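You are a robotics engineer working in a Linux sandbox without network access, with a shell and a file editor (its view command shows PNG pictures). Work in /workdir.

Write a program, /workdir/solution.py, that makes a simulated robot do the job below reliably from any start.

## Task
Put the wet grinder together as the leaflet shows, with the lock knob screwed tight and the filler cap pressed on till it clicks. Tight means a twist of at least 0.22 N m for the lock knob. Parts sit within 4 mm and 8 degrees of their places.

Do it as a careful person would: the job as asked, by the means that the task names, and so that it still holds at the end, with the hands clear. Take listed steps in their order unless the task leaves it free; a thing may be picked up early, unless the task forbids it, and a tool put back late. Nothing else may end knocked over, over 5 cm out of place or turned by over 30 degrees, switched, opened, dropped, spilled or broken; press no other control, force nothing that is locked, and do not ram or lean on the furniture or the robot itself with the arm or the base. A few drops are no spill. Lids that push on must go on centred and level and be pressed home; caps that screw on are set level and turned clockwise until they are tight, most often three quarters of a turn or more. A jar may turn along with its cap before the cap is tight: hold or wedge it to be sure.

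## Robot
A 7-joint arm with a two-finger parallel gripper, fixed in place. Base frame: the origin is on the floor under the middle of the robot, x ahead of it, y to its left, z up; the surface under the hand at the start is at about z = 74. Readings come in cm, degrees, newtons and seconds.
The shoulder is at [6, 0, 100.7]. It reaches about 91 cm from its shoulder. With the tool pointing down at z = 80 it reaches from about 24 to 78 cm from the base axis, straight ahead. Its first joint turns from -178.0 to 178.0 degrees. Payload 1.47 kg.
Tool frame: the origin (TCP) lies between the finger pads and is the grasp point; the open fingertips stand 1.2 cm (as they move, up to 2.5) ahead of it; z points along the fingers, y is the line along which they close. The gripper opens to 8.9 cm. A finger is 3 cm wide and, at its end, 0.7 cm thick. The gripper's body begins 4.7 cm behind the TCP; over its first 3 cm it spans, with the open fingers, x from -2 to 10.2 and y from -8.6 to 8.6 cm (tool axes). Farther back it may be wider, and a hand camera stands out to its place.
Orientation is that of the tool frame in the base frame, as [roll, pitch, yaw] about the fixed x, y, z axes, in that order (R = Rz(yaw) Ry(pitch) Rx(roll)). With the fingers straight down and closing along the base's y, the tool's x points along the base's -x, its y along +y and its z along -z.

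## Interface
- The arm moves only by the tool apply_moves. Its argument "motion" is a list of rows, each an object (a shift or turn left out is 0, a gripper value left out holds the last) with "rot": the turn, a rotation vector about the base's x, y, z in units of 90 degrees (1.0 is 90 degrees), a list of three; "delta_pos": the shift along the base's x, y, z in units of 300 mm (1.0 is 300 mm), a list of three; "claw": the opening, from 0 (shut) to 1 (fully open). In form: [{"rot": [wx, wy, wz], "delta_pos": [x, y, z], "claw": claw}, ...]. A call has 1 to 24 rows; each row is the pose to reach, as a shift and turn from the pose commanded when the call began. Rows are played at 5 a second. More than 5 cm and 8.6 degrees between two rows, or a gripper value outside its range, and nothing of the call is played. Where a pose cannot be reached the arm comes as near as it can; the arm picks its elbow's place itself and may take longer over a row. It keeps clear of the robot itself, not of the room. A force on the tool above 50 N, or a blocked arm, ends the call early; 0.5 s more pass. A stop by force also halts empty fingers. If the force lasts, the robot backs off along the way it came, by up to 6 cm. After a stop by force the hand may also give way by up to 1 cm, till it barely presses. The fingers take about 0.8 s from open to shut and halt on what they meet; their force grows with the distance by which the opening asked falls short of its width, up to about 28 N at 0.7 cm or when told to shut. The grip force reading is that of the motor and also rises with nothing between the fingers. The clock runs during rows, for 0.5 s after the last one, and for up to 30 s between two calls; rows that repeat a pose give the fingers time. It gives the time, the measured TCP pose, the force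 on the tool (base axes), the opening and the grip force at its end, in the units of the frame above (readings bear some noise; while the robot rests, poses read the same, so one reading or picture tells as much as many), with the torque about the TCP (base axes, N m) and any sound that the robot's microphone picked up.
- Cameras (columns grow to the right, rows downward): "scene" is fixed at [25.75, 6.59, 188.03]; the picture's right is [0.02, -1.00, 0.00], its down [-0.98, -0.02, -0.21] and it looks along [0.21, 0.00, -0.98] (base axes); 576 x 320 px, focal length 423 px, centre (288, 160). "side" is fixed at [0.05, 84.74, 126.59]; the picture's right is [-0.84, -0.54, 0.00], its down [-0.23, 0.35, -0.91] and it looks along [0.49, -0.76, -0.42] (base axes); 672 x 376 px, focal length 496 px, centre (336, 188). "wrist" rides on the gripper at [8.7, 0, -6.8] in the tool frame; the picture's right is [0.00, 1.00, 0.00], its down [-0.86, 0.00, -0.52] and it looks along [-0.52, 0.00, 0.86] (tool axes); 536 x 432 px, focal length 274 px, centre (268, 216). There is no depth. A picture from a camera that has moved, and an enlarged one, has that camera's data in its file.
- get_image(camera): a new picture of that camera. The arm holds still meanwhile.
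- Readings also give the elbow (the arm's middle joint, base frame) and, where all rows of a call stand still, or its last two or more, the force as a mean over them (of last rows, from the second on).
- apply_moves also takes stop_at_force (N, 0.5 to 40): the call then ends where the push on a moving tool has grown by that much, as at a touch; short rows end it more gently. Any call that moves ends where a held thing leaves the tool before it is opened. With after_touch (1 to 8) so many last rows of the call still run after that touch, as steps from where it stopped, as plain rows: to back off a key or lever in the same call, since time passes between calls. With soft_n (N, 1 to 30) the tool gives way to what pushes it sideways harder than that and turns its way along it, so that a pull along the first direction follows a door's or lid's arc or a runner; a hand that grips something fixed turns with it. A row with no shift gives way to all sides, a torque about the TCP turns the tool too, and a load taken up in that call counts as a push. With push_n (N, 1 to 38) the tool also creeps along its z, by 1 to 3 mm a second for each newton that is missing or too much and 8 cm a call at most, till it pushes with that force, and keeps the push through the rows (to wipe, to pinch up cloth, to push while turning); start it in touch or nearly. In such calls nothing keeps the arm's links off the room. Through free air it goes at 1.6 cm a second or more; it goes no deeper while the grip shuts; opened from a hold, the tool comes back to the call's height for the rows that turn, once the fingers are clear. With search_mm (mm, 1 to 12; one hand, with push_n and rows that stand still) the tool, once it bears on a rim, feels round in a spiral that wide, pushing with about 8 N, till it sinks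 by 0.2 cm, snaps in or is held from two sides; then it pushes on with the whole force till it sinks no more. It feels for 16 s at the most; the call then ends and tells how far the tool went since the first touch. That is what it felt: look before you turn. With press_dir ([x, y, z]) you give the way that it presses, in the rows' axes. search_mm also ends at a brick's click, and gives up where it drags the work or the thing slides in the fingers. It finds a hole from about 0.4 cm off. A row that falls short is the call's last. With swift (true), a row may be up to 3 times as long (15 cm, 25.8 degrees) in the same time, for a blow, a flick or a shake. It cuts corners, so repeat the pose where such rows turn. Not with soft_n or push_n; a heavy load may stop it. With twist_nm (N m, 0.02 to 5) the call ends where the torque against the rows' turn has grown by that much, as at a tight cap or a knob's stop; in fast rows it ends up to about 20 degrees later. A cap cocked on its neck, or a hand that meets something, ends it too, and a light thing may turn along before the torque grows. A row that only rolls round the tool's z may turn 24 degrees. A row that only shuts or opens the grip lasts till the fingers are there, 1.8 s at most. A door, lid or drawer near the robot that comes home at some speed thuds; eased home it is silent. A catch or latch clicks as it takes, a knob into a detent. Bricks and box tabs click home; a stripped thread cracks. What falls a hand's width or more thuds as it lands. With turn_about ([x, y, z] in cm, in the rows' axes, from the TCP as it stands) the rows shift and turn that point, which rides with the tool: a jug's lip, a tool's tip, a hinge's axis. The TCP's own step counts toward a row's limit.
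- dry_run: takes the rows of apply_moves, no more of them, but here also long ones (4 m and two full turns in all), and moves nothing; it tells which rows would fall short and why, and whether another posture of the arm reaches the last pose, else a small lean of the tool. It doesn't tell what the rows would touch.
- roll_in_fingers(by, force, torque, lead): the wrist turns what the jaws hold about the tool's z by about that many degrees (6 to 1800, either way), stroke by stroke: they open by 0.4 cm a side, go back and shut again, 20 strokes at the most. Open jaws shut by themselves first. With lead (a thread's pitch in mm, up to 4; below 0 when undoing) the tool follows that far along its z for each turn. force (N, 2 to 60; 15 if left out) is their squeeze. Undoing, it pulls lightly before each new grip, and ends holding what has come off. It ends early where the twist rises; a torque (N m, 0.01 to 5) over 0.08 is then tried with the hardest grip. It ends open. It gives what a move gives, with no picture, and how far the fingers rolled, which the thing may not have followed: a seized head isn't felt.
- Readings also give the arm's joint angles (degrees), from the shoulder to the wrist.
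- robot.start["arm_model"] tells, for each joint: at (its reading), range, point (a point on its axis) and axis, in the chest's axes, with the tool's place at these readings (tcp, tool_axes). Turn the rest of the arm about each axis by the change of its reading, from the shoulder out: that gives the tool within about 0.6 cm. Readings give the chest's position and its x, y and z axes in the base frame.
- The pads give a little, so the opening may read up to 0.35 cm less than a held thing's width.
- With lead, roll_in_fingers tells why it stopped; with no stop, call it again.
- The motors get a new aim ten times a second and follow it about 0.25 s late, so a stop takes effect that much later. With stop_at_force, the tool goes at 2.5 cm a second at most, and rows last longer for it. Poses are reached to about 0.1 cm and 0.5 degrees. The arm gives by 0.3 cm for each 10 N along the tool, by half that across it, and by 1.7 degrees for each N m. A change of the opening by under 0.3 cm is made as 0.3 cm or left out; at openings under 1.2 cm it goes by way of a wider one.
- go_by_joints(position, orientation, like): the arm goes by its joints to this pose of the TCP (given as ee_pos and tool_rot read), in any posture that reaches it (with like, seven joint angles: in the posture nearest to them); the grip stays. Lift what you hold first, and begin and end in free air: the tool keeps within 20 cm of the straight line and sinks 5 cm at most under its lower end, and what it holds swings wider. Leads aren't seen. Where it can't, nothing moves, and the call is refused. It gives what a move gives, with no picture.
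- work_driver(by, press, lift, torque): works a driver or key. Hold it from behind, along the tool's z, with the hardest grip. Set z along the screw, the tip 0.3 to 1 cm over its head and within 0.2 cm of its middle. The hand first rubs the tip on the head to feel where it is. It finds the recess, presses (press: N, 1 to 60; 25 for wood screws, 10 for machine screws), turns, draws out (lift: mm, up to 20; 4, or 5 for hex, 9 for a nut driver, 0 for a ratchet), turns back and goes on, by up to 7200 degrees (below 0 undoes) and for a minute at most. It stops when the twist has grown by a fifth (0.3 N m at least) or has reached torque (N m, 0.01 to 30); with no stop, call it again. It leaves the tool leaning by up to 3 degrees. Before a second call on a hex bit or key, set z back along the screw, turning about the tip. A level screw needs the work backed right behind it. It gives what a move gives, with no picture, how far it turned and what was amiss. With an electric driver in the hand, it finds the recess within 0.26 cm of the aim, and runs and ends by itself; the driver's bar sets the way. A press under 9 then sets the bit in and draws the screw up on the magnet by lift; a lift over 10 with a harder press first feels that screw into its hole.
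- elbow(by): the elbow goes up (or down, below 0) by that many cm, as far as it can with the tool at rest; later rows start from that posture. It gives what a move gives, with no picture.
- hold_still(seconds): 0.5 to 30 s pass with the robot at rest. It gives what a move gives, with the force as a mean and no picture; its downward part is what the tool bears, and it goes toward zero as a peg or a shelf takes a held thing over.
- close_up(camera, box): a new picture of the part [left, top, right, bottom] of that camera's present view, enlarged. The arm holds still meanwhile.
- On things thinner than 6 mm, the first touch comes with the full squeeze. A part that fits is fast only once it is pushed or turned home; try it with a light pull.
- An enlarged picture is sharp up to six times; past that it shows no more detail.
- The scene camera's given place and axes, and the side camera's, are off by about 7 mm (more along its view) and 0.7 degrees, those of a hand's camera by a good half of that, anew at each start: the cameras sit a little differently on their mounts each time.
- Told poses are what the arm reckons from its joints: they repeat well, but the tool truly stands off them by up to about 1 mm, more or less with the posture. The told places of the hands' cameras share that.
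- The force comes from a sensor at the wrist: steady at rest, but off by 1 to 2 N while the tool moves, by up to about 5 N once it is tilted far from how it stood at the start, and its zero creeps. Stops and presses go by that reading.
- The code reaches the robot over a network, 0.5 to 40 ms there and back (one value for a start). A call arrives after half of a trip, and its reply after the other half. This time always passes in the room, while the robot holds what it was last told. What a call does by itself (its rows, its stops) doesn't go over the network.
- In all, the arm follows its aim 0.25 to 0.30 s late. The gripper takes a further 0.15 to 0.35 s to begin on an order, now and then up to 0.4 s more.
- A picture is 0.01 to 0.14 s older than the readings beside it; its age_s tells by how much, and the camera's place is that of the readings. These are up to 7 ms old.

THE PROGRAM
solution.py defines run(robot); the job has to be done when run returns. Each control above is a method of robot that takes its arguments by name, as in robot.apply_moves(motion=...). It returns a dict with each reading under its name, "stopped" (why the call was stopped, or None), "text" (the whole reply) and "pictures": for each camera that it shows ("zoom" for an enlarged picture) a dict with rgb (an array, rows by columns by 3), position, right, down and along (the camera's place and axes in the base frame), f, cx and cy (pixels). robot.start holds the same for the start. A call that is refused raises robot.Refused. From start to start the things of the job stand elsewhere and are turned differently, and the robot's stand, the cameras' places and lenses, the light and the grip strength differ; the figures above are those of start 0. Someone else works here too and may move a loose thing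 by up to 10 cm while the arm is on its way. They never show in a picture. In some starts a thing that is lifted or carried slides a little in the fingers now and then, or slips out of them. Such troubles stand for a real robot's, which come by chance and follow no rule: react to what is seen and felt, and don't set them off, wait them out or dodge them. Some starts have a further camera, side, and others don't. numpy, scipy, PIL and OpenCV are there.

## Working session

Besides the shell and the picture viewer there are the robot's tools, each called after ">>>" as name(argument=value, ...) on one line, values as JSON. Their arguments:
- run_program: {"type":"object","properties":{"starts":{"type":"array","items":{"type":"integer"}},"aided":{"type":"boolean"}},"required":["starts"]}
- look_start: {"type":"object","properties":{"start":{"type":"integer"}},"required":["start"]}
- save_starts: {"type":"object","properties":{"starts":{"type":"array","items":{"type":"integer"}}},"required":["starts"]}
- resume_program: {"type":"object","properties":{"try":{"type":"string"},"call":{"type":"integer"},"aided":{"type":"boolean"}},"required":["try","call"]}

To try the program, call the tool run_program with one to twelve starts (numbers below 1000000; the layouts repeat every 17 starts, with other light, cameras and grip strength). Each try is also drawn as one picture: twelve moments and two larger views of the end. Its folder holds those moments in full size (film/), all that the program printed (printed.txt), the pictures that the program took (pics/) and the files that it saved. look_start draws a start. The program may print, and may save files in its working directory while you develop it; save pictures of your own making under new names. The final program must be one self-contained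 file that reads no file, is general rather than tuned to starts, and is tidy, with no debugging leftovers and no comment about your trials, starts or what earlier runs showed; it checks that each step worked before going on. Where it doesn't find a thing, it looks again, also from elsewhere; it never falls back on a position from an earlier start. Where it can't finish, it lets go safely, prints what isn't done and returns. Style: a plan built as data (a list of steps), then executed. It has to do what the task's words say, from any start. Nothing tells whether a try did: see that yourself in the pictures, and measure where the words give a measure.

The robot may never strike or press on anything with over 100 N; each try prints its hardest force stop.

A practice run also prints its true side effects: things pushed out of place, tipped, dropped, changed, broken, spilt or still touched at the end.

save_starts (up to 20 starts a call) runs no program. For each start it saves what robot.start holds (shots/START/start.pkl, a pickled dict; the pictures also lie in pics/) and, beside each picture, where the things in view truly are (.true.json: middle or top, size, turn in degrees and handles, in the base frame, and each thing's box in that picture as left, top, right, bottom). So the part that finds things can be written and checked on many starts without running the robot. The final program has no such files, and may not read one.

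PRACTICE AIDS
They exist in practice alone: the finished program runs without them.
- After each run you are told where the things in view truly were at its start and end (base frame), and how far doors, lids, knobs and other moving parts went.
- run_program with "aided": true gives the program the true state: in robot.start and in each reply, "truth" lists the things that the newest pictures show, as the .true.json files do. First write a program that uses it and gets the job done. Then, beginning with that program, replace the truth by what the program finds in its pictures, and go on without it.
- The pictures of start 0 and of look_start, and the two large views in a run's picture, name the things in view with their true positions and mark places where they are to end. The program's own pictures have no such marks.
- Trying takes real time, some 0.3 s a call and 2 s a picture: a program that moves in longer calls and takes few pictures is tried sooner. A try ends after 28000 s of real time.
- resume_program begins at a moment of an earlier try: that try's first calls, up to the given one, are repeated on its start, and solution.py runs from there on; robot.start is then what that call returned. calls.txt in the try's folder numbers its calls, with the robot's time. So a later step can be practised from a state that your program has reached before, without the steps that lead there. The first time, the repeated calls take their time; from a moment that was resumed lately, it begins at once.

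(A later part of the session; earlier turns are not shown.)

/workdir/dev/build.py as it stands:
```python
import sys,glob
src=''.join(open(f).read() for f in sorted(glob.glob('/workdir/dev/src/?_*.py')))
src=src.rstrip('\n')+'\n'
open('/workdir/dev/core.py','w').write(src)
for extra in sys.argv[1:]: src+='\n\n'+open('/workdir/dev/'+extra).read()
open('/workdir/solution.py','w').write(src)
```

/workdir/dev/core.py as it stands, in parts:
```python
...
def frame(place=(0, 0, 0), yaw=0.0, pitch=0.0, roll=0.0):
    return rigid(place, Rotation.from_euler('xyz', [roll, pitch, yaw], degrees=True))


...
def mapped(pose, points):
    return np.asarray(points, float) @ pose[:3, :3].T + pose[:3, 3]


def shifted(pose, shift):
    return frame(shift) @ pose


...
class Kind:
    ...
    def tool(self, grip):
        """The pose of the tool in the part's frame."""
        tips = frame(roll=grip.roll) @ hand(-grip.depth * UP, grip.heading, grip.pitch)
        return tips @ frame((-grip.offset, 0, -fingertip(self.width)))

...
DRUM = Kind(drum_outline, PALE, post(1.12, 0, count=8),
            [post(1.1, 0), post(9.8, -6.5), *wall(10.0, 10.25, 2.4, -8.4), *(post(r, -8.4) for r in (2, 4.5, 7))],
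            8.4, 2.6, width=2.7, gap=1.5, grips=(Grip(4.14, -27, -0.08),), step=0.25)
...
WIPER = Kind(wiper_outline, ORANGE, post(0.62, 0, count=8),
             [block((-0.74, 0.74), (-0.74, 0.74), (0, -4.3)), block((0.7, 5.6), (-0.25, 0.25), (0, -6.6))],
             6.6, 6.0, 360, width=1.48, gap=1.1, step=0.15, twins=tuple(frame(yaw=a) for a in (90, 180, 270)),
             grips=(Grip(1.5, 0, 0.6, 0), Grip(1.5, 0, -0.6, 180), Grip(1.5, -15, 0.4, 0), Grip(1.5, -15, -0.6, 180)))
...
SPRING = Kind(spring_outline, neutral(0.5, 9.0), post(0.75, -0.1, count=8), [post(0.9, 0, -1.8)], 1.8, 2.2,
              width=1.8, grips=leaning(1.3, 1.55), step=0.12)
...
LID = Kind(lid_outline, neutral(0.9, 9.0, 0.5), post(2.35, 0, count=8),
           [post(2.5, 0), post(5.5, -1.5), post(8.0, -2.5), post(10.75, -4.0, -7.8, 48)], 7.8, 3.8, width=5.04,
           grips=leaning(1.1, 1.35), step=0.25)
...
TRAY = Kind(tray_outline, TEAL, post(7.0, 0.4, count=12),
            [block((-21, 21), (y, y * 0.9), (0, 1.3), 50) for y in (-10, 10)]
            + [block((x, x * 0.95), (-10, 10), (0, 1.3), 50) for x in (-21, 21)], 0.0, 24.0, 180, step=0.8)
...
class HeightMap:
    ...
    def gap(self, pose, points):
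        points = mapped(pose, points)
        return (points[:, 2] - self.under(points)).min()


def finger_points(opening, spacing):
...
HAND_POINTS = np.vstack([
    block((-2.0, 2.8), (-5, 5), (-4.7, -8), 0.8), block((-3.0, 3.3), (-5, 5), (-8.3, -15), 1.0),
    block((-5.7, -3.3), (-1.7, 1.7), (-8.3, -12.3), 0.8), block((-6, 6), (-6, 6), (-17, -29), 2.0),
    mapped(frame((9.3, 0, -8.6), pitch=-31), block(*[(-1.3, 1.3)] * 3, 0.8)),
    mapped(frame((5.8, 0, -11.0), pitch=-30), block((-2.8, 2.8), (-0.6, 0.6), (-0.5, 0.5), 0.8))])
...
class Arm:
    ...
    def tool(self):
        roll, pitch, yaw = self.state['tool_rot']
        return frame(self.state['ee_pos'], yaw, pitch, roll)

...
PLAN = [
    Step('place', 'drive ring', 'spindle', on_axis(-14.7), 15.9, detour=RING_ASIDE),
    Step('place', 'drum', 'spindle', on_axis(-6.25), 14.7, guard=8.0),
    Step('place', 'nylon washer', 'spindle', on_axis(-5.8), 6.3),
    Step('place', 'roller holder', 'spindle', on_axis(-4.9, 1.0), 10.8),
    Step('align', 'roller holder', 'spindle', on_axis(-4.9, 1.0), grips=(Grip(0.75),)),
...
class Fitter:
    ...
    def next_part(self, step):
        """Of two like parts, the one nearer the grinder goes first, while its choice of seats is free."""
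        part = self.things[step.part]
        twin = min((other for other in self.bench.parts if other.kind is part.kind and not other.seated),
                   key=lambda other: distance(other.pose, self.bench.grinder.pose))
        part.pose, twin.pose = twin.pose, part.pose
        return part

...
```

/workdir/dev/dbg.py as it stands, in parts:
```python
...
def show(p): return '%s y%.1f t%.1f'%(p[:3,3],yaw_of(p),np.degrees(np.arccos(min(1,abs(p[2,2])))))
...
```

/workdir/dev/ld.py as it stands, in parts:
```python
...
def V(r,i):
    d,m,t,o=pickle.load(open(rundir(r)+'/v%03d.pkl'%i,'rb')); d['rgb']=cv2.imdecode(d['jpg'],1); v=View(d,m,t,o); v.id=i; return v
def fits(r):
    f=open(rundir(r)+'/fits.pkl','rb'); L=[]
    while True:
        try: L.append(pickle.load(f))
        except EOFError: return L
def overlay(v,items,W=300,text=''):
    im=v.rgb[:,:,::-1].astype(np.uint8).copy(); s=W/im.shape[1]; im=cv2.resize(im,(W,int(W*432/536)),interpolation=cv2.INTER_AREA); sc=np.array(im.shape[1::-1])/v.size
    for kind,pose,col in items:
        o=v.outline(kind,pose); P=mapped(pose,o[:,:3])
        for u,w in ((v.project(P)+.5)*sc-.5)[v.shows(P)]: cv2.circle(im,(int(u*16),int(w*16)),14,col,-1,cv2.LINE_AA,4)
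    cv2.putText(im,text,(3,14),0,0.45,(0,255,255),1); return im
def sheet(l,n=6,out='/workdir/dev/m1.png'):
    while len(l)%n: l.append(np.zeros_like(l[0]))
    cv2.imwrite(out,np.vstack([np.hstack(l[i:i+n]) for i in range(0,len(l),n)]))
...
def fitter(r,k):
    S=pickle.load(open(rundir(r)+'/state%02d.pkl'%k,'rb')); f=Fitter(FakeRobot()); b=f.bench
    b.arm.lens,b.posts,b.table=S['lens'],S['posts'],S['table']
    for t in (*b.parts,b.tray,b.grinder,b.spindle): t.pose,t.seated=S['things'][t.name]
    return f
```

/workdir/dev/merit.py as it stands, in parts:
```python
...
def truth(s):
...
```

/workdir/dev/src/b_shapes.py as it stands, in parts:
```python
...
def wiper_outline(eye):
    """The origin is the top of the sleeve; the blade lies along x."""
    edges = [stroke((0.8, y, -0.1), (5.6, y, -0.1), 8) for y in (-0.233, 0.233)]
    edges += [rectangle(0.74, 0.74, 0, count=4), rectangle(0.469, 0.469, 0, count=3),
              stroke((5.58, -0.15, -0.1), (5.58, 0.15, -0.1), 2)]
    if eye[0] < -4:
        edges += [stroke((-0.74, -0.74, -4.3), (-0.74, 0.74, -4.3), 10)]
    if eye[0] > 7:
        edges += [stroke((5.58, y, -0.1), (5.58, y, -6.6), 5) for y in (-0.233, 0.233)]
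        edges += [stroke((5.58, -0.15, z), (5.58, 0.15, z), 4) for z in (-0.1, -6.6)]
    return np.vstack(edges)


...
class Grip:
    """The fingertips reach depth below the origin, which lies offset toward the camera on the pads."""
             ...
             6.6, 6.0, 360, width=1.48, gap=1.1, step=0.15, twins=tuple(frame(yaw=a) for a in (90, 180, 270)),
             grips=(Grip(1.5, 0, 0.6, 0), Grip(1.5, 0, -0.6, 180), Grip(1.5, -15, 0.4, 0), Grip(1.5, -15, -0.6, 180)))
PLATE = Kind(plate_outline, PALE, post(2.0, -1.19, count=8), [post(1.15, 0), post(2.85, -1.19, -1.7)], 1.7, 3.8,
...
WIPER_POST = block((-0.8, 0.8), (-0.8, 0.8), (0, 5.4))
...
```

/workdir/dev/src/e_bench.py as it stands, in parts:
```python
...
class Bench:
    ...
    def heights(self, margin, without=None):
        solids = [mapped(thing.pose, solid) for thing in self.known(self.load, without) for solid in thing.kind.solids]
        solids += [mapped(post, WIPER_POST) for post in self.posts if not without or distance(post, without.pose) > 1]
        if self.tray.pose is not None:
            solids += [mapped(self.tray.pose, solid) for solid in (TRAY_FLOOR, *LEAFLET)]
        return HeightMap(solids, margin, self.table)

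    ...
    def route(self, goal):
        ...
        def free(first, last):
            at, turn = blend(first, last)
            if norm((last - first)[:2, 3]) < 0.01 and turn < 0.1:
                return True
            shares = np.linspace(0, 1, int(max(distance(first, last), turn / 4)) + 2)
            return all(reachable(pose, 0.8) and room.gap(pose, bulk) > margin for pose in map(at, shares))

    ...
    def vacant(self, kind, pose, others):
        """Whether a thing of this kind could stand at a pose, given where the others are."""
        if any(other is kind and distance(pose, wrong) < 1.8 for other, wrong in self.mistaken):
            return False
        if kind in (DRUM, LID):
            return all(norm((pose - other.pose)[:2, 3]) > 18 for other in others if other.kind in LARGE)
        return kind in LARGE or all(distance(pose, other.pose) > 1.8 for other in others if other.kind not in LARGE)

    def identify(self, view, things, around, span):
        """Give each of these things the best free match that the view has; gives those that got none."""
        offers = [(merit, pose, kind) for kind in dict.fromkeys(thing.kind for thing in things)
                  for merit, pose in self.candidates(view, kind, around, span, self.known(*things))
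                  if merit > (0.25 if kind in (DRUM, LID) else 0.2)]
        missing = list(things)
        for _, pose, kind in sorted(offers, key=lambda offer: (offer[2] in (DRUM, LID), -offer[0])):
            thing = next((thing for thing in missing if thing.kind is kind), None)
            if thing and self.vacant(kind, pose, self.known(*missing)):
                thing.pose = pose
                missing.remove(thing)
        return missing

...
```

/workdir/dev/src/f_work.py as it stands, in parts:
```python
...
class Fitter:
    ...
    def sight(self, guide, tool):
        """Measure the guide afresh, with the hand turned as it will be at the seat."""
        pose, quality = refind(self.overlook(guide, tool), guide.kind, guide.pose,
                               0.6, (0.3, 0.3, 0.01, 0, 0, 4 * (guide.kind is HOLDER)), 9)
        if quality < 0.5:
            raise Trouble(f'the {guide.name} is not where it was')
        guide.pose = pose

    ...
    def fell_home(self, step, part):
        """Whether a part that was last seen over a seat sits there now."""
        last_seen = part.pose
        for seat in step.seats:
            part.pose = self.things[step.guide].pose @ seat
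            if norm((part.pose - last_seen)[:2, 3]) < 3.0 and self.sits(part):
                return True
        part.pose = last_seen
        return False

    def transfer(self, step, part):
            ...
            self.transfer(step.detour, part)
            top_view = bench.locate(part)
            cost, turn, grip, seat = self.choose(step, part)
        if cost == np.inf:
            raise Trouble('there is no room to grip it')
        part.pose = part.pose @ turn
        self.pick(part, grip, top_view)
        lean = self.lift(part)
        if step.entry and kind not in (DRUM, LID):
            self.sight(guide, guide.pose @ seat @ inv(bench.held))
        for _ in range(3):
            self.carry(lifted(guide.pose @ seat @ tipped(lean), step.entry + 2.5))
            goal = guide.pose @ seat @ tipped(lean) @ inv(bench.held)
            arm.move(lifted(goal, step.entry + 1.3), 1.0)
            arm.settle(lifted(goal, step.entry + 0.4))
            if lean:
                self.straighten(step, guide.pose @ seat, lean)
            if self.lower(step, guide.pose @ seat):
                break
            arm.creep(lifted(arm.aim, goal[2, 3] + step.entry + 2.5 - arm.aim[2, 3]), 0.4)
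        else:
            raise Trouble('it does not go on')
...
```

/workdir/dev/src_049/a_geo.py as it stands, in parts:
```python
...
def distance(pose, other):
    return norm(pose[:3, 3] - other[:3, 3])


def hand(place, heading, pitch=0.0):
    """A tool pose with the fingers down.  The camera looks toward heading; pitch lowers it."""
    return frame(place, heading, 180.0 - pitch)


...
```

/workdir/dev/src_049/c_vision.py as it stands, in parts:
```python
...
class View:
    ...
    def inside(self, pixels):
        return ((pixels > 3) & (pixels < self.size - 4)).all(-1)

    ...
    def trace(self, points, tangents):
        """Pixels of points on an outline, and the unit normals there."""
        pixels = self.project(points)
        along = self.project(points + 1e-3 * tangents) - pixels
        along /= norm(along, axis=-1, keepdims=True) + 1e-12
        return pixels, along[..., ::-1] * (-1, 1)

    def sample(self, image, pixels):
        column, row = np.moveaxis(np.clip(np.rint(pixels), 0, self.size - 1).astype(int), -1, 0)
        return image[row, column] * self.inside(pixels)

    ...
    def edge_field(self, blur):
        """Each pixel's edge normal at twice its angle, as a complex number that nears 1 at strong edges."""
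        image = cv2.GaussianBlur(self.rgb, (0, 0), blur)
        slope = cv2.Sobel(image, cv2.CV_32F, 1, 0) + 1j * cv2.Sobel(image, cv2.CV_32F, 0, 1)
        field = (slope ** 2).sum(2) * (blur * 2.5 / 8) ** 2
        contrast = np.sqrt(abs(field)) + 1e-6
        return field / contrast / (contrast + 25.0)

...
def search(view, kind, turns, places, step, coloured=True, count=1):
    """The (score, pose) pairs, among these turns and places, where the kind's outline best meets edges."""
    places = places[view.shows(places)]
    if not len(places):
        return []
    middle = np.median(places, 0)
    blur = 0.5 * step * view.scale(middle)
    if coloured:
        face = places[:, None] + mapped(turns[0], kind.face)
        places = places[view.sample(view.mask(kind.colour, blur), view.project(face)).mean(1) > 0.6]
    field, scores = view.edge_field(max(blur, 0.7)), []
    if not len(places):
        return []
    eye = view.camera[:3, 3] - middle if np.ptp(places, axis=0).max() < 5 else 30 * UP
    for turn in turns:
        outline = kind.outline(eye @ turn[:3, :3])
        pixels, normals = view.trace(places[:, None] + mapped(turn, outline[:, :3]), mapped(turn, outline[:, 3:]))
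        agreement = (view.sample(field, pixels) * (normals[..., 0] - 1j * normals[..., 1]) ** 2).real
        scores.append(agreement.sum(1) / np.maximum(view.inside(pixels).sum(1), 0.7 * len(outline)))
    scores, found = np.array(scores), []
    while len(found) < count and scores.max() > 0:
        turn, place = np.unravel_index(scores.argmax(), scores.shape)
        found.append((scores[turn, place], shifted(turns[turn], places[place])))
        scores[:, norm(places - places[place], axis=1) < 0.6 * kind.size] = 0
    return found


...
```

```bash
cd /workdir/dev; python - <<'E'
p='src/c_vision.py'; s=open(p).read()
a=s.index("    field, scores = view.edge_field"); b=s.index("    while len(found) < count")
s=s[:a]+'''    if not len(places):
        return []
    field, scores, found = view.edge_field(max(blur, 0.7)), np.zeros((len(turns), len(places))), []
    tiles = np.rint((places - middle)[:, :2] / max(8.0, kind.size)) @ (1, 1000)
    for tile, (row, turn) in product(np.unique(tiles), enumerate(turns)):
        near = places[tiles == tile]
        outline = view.outline(kind, shifted(turn, near.mean(0)))
        pixels, normals = view.trace(near[:, None] + mapped(turn, outline[:, :3]), mapped(turn, outline[:, 3:]))
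        agreement = (view.sample(field, pixels) * (normals[..., 0] - 1j * normals[..., 1]) ** 2).real
        scores[row, tiles == tile] = agreement.sum(1) / np.maximum(view.inside(pixels).sum(1), 0.7 * len(outline))
'''+s[b:]
open(p,'w').write(s)
p='src/e_bench.py'; s=open(p).read()
s=s.replace("key=lambda offer: (offer[2] in (DRUM, LID), -offer[0])","key=lambda offer: (offer[2] in (DRUM, LID, SPRING), -offer[0])")
open(p,'w').write(s)
E
python build.py dbg.py; (python t18.py 48 > /tmp/n48.txt & python t18.py 49 > /tmp/n49.txt; wait); cat /tmp/n48.txt /tmp/n49.txt
```

```text
ring 11 med 0.46 low [(0.42, 0.07, '48:29'), (0.43, 0.07, '48:26'), (0.43, 0.1, '48:30')] false [0.1, 0.11, 0.23]
washer 11 med 0.76 low [(0.66, 0.26, '48:26'), (0.68, 0.23, '48:29'), (0.69, 0.26, '48:30')] false [0.26, 0.26, 0.27]
holder 11 med 0.75 low [(0.63, 0.04, '48:29'), (0.69, 0.08, '48:30'), (0.69, 0.09, '48:26')] false [0.09, 0.09, 0.11]
plate 11 med 0.65 low [(0.49, 0.06, '48:29'), (0.5, 0.06, '48:26'), (0.58, 0.07, '48:31')] false [0.07, 0.09, 0.09]
spring 11 med 0.48 low [(0.37, 0.52, '48:29'), (0.42, 0.39, '48:21'), (0.44, 0.53, '48:31')] false [0.53, 0.53, 0.55]
knob 11 med 0.32 low [(0.28, 0.09, '48:26'), (0.29, 0.08, '48:30'), (0.29, 0.09, '48:31')] false [0.09, 0.12, 0.12]
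cap 11 med 0.55 low [(0.5, 0.03, '48:29'), (0.52, 0.01, '48:22'), (0.53, 0.05, '48:36')] false [0.03, 0.05, 0.05]
tray 11 med 0.39 low [(0.33, 0.07, '48:29'), (0.36, 0.47, '48:21'), (0.38, 0.29, '48:33')] false [0.29, 0.32, 0.47]
grinder 11 med 0.35 low [(0.0, 0.16, '48:36'), (0.17, 0.08, '48:32'), (0.25, 0.05, '48:26')] false [0.18, 0.18, 0.2]
drum 9 med 0.67 low [(0.59, 0.2, '48:29'), (0.64, 0.27, '48:30'), (0.66, 0.24, '48:22')] false [0.27, 0.29, 0.3]
lid 8 med 0.60 low [(0.45, 0.19, '48:29'), (0.57, 0.17, '48:30'), (0.57, 0.2, '48:21')] false [0.2, 0.2, 0.22]
stone 20 med 0.30 low [(0.16, 0.11, '48:29'), (0.17, 0.14, '48:32'), (0.21, 0.14, '48:22')] false [0.14, 0.14, 0.14]
wiper 20 med 0.69 low [(0.57, 0.08, '48:29'), (0.61, 0.09, '48:36'), (0.61, 0.11, '48:26')] false [0.11, 0.11, 0.11]
ring 12 med 0.46 low [(0.41, 0.07, '49:31'), (0.43, 0.1, '49:53'), (0.43, 0.12, '49:47')] false [0.1, 0.1, 0.12]
washer 12 med 0.77 low [(0.69, 0.21, '49:40'), (0.72, 0.28, '49:31'), (0.76, 0.22, '49:28')] false [0.26, 0.27, 0.28]
holder 12 med 0.77 low [(0.66, 0.09, '49:40'), (0.72, 0.08, '49:53'), (0.73, 0.06, '49:31')] false [0.09, 0.09, 0.13]
stone 24 med 0.30 low [(0.0, 0.17, '49:47'), (0.21, 0.14, '49:40'), (0.24, 0.12, '49:28')] false [0.18, 0.23, 0.23]
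wiper 24 med 0.70 low [(0.61, 0.08, '49:42'), (0.62, 0.08, '49:46'), (0.63, 0.06, '49:21')] false [0.13, 0.13, 0.13]
plate 12 med 0.66 low [(0.52, 0.07, '49:40'), (0.54, 0.08, '49:31'), (0.6, 0.07, '49:53')] false [0.1, 0.1, 0.12]
spring 12 med 0.49 low [(0.37, 0.53, '49:46'), (0.4, 0.55, '49:31'), (0.41, 0.54, '49:53')] false [0.55, 0.55, 0.56]
knob 12 med 0.29 low [(0.26, 0.1, '49:47'), (0.28, 0.11, '49:46'), (0.29, 0.1, '49:31')] false [0.11, 0.13, 0.14]
cap 12 med 0.56 low [(0.49, 0.04, '49:47'), (0.52, 0.04, '49:35'), (0.54, 0.05, '49:46')] false [0.06, 0.07, 0.11]
tray 11 med 0.43 low [(0.0, 0.3, '49:28'), (0.0, 0.36, '49:21'), (0.33, 0.15, '49:40')] false [0.26, 0.3, 0.36]
grinder 11 med 0.39 low [(0.1, 0.03, '49:46'), (0.19, 0.04, '49:34'), (0.26, 0.11, '49:37')] false [0.17, 0.17, 0.18]
drum 8 med 0.79 low [(0.55, 0.22, '49:40'), (0.67, 0.3, '49:28'), (0.7, 0.28, '49:31')] false [0.29, 0.3, 0.3]
lid 7 med 0.62 low [(0.32, 0.2, '49:40'), (0.53, 0.19, '49:21'), (0.57, 0.17, '49:53')] false [0.19, 0.2, 0.21]
```

```bash
cd /workdir/dev; cat > t19.py <<'E'
from merit import *
l=[]
for r in sys.argv[1:]:
    b=fitter(r,0).bench; s=int(r.split(':')[1]); T=truth(s)['TRAY']; F=fits(r)
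    ids=sorted({x[1][0] for x in F if x[0]=='TRAY'})[1:]
    print(r,show(b.tray.pose),T,ids)
    for i in [ids[0],ids[-1]]:
        v=V(r,i); l.append(overlay(v,[(TRAY,b.tray.pose,(0,255,0)),(TRAY,frame((*T[0][0][:2],74),T[0][1]+90),(0,0,255))],500,'%s/%d'%(r,i)))
sheet(l,3)
E
python t19.py 48:21 49:21 49:28
```

```text
48:21 [69.31 34.3  74.  ] y46.0 t0.0 [(array([59.8, 24.1, 76.7]), -44.0)] [2]
49:21 [60.13 24.23 74.  ] y45.9 t0.0 [(array([59.8, 24.1, 76.7]), -44.0)] [2, 3]
49:28 [ 27.64 -49.48  74.  ] y-46.3 t0.0 [(array([ 27.6, -49. ,  76.7]), -136.0)] [2, 3]
```

View /workdir/dev/m1.png

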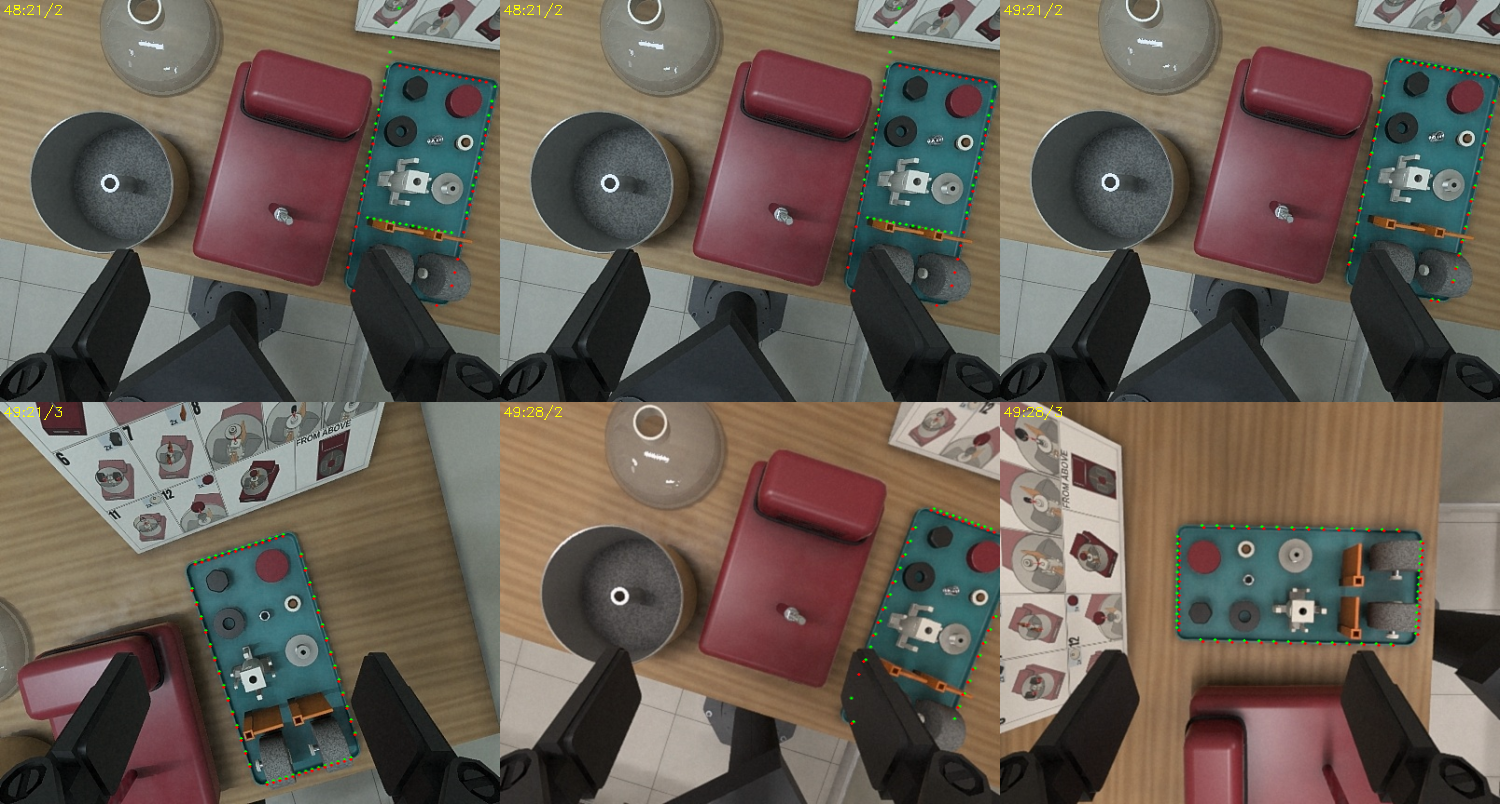

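```bash
cd /workdir/dev; python - <<'E'
p='src/f_work.py'; s=open(p).read()
old="""        if step.entry and kind not in (DRUM, LID):
            self.sight(guide, guide.pose @ seat @ inv(bench.held))
        for _ in range(3):
"""
new="""        for _ in range(3):
            if step.entry and kind not in (DRUM, LID):
                self.sight(guide, guide.pose @ seat @ inv(bench.held))
"""
assert old in s; s=s.replace(old,new); open(p,'w').write(s)
p='src/b_shapes.py'; s=open(p).read()
old="grips=(Grip(1.5, 0, 0.6, 0), Grip(1.5, 0, -0.6, 180), Grip(1.5, -15, 0.4, 0), Grip(1.5, -15, -0.6, 180)))"
new="grips=(Grip(2.4, 0, 0.6, 0), Grip(2.4, 0, -0.6, 180), Grip(1.5, -15, 0.4, 0), Grip(1.5, -15, -0.6, 180)))"
assert old in s; s=s.replace(old,new); open(p,'w').write(s)
E
python build.py dbg.py; cat plan17.py | head -50; python plan17.py 2>&1 | cut -c1-220 | tail -20
```

```text
from ld import *
from merit import truth
import time
class FA(Arm):
    def __init__(s,r):
        super().__init__(r); s._t=s.aim; s.w=8.89; s.path=0; s.n=0
    @property
    def tool(s): return getattr(s,'_t',None) if hasattr(s,'_t') else Arm.tool.fget(s)
    @property
    def opening(s): return s.w
    def move(s,g,speed=0): s.path+=distance(s._t,g); s.n+=1; s._t=s.aim=g
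    def grip(s,w): s.w=w
core.Arm=FA
def fill(T):
    T0=truth(0)
    for k in T0:
        L=[]
        for c,a in T[k]:
            if all(norm(c-x[0])>1 for x in L): L.append((c,a))
        T[k]=L; L0=[]
        for c,a in T0[k]:
            if all(norm(c-x[0])>1 for x in L0): L0.append((c,a))
        ref='TRAY' if T['TRAY'] and k not in('DRUM','LID') else [r for r in ('GRINDER','TRAY') if T[r]][0]
        M=frame(T[ref][0][0],T[ref][0][1])@inv(frame(T0[ref][0][0],T0[ref][0][1]))
        for c,a in L0:
            c=mapped(M,c)
            if len(L)<len(L0) and all(norm((c-x[0])[:2])>4 for x in L): L.append((c,a+yaw_of(M)))
    return T
def setup(s):
    T=fill(truth(s)); f=Fitter(FakeRobot(s)); b=f.bench
    c,a=T['GRINDER'][0]; b.grinder.pose=frame((c[0],c[1],74),a); b.spindle.pose=b.grinder.pose@frame((0,0,23.3))
    c,a=T['TRAY'][0]; b.tray.pose=frame((c[0],c[1],74),a+90)
    if b.tray.pose[:3, 0] @ direction(bearing(b.tray.place)) < 0: b.tray.pose = b.tray.pose @ frame(yaw=180)
    N={id(getattr(core,k)):k for k in T}; used={}
    for p in b.parts:
        k=N[id(p.kind)]; i=used[k]=used.get(k,-1)+1
        L=[]
        for c,a in T[k]:
            if all(norm(c-x[0])>1 for x in L): L.append((c,a))
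        c,a=L[i]; p.pose=frame((c[0],c[1],p.kind.height+(74 if p.kind in LARGE else 74.4)),a+90*(k=='HOLDER'))
    b.posts=[lifted(p.pose,74-p.place[2]) for p in b.parts if p.kind is WIPER]
    b.arm.move(hand(SHOULDER+36*direction(bearing(b.grinder.place))+16*UP,bearing(b.grinder.place)+180,-15))
    return f
if __name__=='__main__':
  for s in map(int,sys.argv[1:] or range(17)):
    try: f=setup(s)
    except Exception as e: print(s,'setup',repr(e)); continue
    b=f.bench; arm=b.arm; out=[]
    for step in [RING_ASIDE]+[x for x in PLAN if x.action=='place']:
        part=f.next_part(step); guide=f.things[step.guide]; k=part.kind; stage='look'
0 ring1.0/0 ring0.6/39 drum5.0/-27 wash0.1/0 hold0.2/0 ston3.4/0 ston3.8/0 **first wiper choose** **second wiper choose** plat0.0/0 spri0.0/0 knob0.9/0 lid0.0/0 cap2.9/0
1 ring0.9/0 ring0.5/39 drum5.0/-27 wash0.2/0 hold0.3/0 ston3.3/0 ston3.9/0 **first wiper choose** **second wiper choose** plat0.0/0 spri0.0/0 knob1.1/0 lid2.0/-10 cap3.6/-10
2 ring0.9/0 ring0.5/39 drum5.0/-27 wash0.3/0 hold0.3/0 ston3.7/0 ston3.8/0 **first wiper choose** **second wiper choose** plat0.0/0 spri0.0/0 knob0.7/0 lid2.0/-10 cap4.0/-10
3 ring1.1/0 ring0.6/39 drum5.0/-27 wash0.1/0 hold0.3/0 ston3.1/0 ston3.7/0 **first wiper choose** **second wiper choose** plat0.0/0 spri0.0/0 knob1.2/0 lid6.1/-30 cap3.6/-10
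4 ring1.1/0 ring0.6/39 drum5.0/-27 wash0.3/0 hold0.3/0 ston3.5/0 ston3.8/0 **first wiper choose** **second wiper choose** plat0.1/0 spri0.0/0 knob2.3/-10 lid4.1/-20 cap5.6/-20
5 ring0.3/0 ring0.6/39 drum5.0/-27 wash6.4/-20 hold0.3/0 ston3.6/0 ston3.8/0 **first wiper choose** **second wiper choose** plat2.6/-10 spri0.0/0 **lock knob choose** lid2.0/-10 **filler cap choose**
6 ring0.9/0 ring0.5/39 drum5.0/-27 wash0.3/0 hold0.3/0 ston3.6/0 ston3.8/0 **first wiper choose** **second wiper choose** plat0.0/0 spri0.0/0 knob0.8/0 lid4.0/-20 cap3.8/-10
7 ring1.0/0 ring0.6/39 drum5.0/-27 wash0.2/0 hold0.2/0 ston3.4/0 ston3.8/0 **first wiper choose** **second wiper choose** plat0.0/0 spri0.0/0 knob0.9/0 lid4.0/-20 cap3.8/-10
8 ring0.9/0 ring0.6/39 drum5.0/-27 wash0.7/0 hold0.2/0 ston8.0/0 ston3.5/0 **first wiper choose** **second wiper choose** plat0.0/0 spri0.0/0 knob3.0/0 lid4.0/-20 cap7.9/-30
9 ring1.1/0 ring0.6/39 drum5.0/-27 wash0.1/0 hold0.2/0 ston3.5/0 ston3.8/0 **first wiper choose** **second wiper choose** plat0.0/0 spri0.0/0 knob0.9/0 lid2.0/-10 cap1.5/0
10 ring1.1/0 ring0.6/39 drum5.0/-27 wash0.0/0 hold0.3/0 ston3.7/0 ston3.8/0 **first wiper choose** **second wiper choose** plat0.0/0 spri0.1/0 knob0.5/0 lid0.0/0 cap1.7/0
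11 ring1.0/0 ring0.6/39 drum5.0/-27 wash0.2/0 hold0.2/0 ston3.5/0 ston3.8/0 **first wiper choose** **second wiper choose** plat0.0/0 spri0.0/0 knob0.9/0 lid4.0/-20 cap4.1/-10
12 ring1.0/0 ring0.6/39 drum5.0/-27 wash0.2/0 hold0.3/0 ston3.5/0 ston3.8/0 **first wiper choose** **second wiper choose** plat0.0/0 spri0.0/0 knob0.9/0 lid2.0/-10 cap3.8/-10
13 ring0.4/0 ring0.6/39 drum5.0/-27 wash2.7/-10 hold0.2/0 ston3.6/0 ston3.7/0 **first wiper choose** **second wiper choose** plat0.5/0 spri0.0/0 knob2.2/-10 lid4.0/-20 cap4.5/-20
14 ring0.8/0 ring0.6/39 drum5.0/-27 wash0.7/0 hold0.3/0 ston3.3/0 ston3.8/0 **first wiper choose** **second wiper choose** plat0.6/0 spri0.0/0 knob0.5/0 lid6.0/-30 cap4.3/-20
15 ring1.0/0 ring0.6/39 drum5.0/-27 wash0.3/0 hold0.3/0 ston3.5/0 ston3.9/0 **first wiper choose** **second wiper choose** plat0.0/0 spri0.0/0 knob0.9/0 lid0.0/0 cap3.8/-10
16 ring1.0/0 ring0.6/39 drum5.0/-27 wash0.3/0 hold0.2/0 ston3.6/0 ston3.8/0 **first wiper choose** **second wiper choose** plat0.0/0 spri0.0/0 knob0.8/0 lid4.0/-20 cap3.8/-10
```

```bash
cd /workdir/dev; cat > t20.py <<'E'
from ld import *
for r in ('49:21','49:31'):
  f=fitter(r,7); b=f.bench; step=PLAN[7]; part=f.next_part(step); guide=f.things[step.guide].pose; k=WIPER
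  tight=b.heights(0.15,part); roomy=b.heights(0.5,part)
  fingers=np.vstack([finger_points(k.width+m,0.35) for m in (0.5,k.gap)])
  for depth in (1.5,1.8,2.1,2.4):
    for pitch,off,hd in ((0,0.6,0),(0,0.9,0),(0,-0.6,180),(-8,0.4,0),(8,0.6,0),(-15,0.4,0)):
      t=k.tool(Grip(depth,pitch,off,hd))
      print(r,depth,pitch,off,hd,*['| %.2f %.2f (%.2f %.2f)'%(tight.gap(p@t,fingers),tight.gap(p@t,HAND_POINTS),roomy.gap(p@t,fingers),roomy.gap(p@t,HAND_POINTS)) for p in (part.pose,guide@step.seats[0])])
  break
E
python t20.py
```

```text
49:21 1.5 0 0.6 0 | 0.09 -4.64 (0.09 -4.64) | 1.96 4.70 (-1.15 4.70)
49:21 1.5 0 0.9 0 | 0.09 -4.64 (0.09 -4.64) | 1.96 4.70 (-1.15 4.70)
49:21 1.5 0 -0.6 180 | 0.09 7.29 (0.09 7.29) | 1.96 3.40 (-1.15 3.40)
49:21 1.5 -8 0.4 0 | -0.03 -1.64 (-0.08 -2.83) | 1.95 5.04 (-1.23 4.96)
49:21 1.5 8 0.6 0 | -0.04 -4.78 (-0.04 -5.19) | 1.88 -0.58 (-1.28 -0.58)
49:21 1.5 -15 0.4 0 | -0.14 7.35 (-0.23 7.25) | 4.85 4.70 (-1.30 4.06)
49:21 1.8 0 0.6 0 | -0.21 -4.94 (-0.21 -4.94) | 1.66 4.40 (-1.45 4.40)
49:21 1.8 0 0.9 0 | -0.21 -4.94 (-0.21 -4.94) | 1.66 4.40 (-1.45 4.40)
49:21 1.8 0 -0.6 180 | -0.21 6.99 (-0.21 6.99) | 1.66 3.10 (-1.45 3.10)
49:21 1.8 -8 0.4 0 | -0.33 -1.94 (-0.38 -3.13) | 1.65 4.74 (-1.53 4.66)
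49:21 1.8 8 0.6 0 | -0.34 -5.08 (-0.34 -5.49) | 1.58 -0.88 (-1.58 -0.88)
49:21 1.8 -15 0.4 0 | -0.44 7.05 (-0.53 6.95) | 4.55 4.40 (-1.60 3.76)
49:21 2.1 0 0.6 0 | -0.51 -5.24 (-0.51 -5.24) | 1.36 4.10 (-1.75 4.10)
49:21 2.1 0 0.9 0 | -0.51 -5.24 (-0.51 -5.24) | 1.36 4.10 (-1.75 4.10)
49:21 2.1 0 -0.6 180 | -0.51 6.69 (-0.51 6.69) | 1.36 2.80 (-1.75 2.80)
49:21 2.1 -8 0.4 0 | -0.63 -2.24 (-0.68 -3.43) | 1.35 4.44 (-1.83 4.36)
49:21 2.1 8 0.6 0 | -0.64 -5.38 (-0.64 -5.79) | 1.28 -1.18 (-1.88 -1.18)
49:21 2.1 -15 0.4 0 | -0.74 6.75 (-0.83 6.65) | 4.25 4.10 (-1.90 3.46)
49:21 2.4 0 0.6 0 | -0.81 -5.54 (-0.81 -5.54) | 1.06 3.80 (-2.05 3.80)
49:21 2.4 0 0.9 0 | -0.81 -5.54 (-0.81 -5.54) | 1.06 3.80 (-2.05 3.80)
49:21 2.4 0 -0.6 180 | -0.81 6.39 (-0.81 6.39) | 1.06 2.50 (-2.05 2.50)
49:21 2.4 -8 0.4 0 | -0.93 -2.54 (-0.98 -3.73) | 1.05 4.14 (-2.13 4.06)
49:21 2.4 8 0.6 0 | -0.94 -5.68 (-0.94 -6.09) | 0.98 -1.48 (-2.18 -1.48)
49:21 2.4 -15 0.4 0 | -1.04 6.45 (-1.13 6.35) | 3.95 3.80 (-2.20 3.16)
```

```bash
cd /workdir/dev; python - <<'E'
p='src/e_bench.py'; s=open(p).read()
old="""        solids += [mapped(post, WIPER_POST) for post in self.posts if not without or distance(post, without.pose) > 1]
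"""
new="""        solids += [mapped(post, WIPER_POST) for post in self.posts if not without or apart(post, without.pose) > 1]
"""
assert old in s; s=s.replace(old,new)
s=s.replace("norm((pose - other.pose)[:2, 3]) > 18","apart(pose, other.pose) > 18").replace("norm((last - first)[:2, 3]) < 0.01","apart(first, last) < 0.01")
open(p,'w').write(s)
p='src/f_work.py'; s=open(p).read()
s=s.replace("norm((part.pose - last_seen)[:2, 3]) < 3.0","apart(part.pose, last_seen) < 3.0"); open(p,'w').write(s)
p='src/a_geo.py'; s=open(p).read()
s=s.replace('''def hand(place''','''def apart(pose, other):
    """The distance as seen from above."""
    return norm(pose[:2, 3] - other[:2, 3])


def hand(place'''); open(p,'w').write(s)
p='src/b_shapes.py'; s=open(p).read()
old="grips=(Grip(2.4, 0, 0.6, 0), Grip(2.4, 0, -0.6, 180), Grip(1.5, -15, 0.4, 0), Grip(1.5, -15, -0.6, 180)))"
new="grips=(Grip(2.3, 0, 0.6, 0), Grip(2.3, 0, -0.6, 180), Grip(2.0, -15, 0.4, 0), Grip(2.0, -15, -0.6, 180)))"
assert old in s; s=s.replace(old,new); open(p,'w').write(s)
E
python build.py dbg.py; python plan17.py 2>&1 | sed -e 's/.*ston[^ ]* ston[^ ]*//' -e 's/plat.*//' | tr '\n' ';'
```

```text
 wipe2.4/0 wipe2.7/0 ; wipe2.5/0 wipe2.9/0 ; wipe2.1/0 wipe2.8/0 ; wipe2.7/0 wipe2.8/0 ; wipe2.3/0 wipe2.8/0 ; wipe2.2/0 wipe2.8/0 ; wipe2.2/0 wipe2.8/0 ; wipe2.4/0 wipe2.7/0 ; wipe2.4/0 wipe2.7/0 ; wipe2.3/0 wipe2.7/0 ; wipe2.2/0 wipe2.8/0 ; wipe2.3/0 wipe2.7/0 ; wipe2.3/0 wipe2.8/0 ; wipe2.2/0 wipe2.7/0 ; wipe2.5/0 wipe2.8/0 ; wipe2.3/0 wipe2.9/0 ; wipe2.2/0 wipe2.7/0 ;
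```

```bash
cd /workdir/dev; sed -i 's/stroke((5.58, -0.15, -0.1), (5.58, 0.15, -0.1), 2)\]/stroke((5.58, -0.15, -0.1), (5.58, 0.15, -0.1), 6)]/' src/b_shapes.py; python build.py dbg.py; rm -rf src_050; cp -r src src_050
```

```text
(no output)
```

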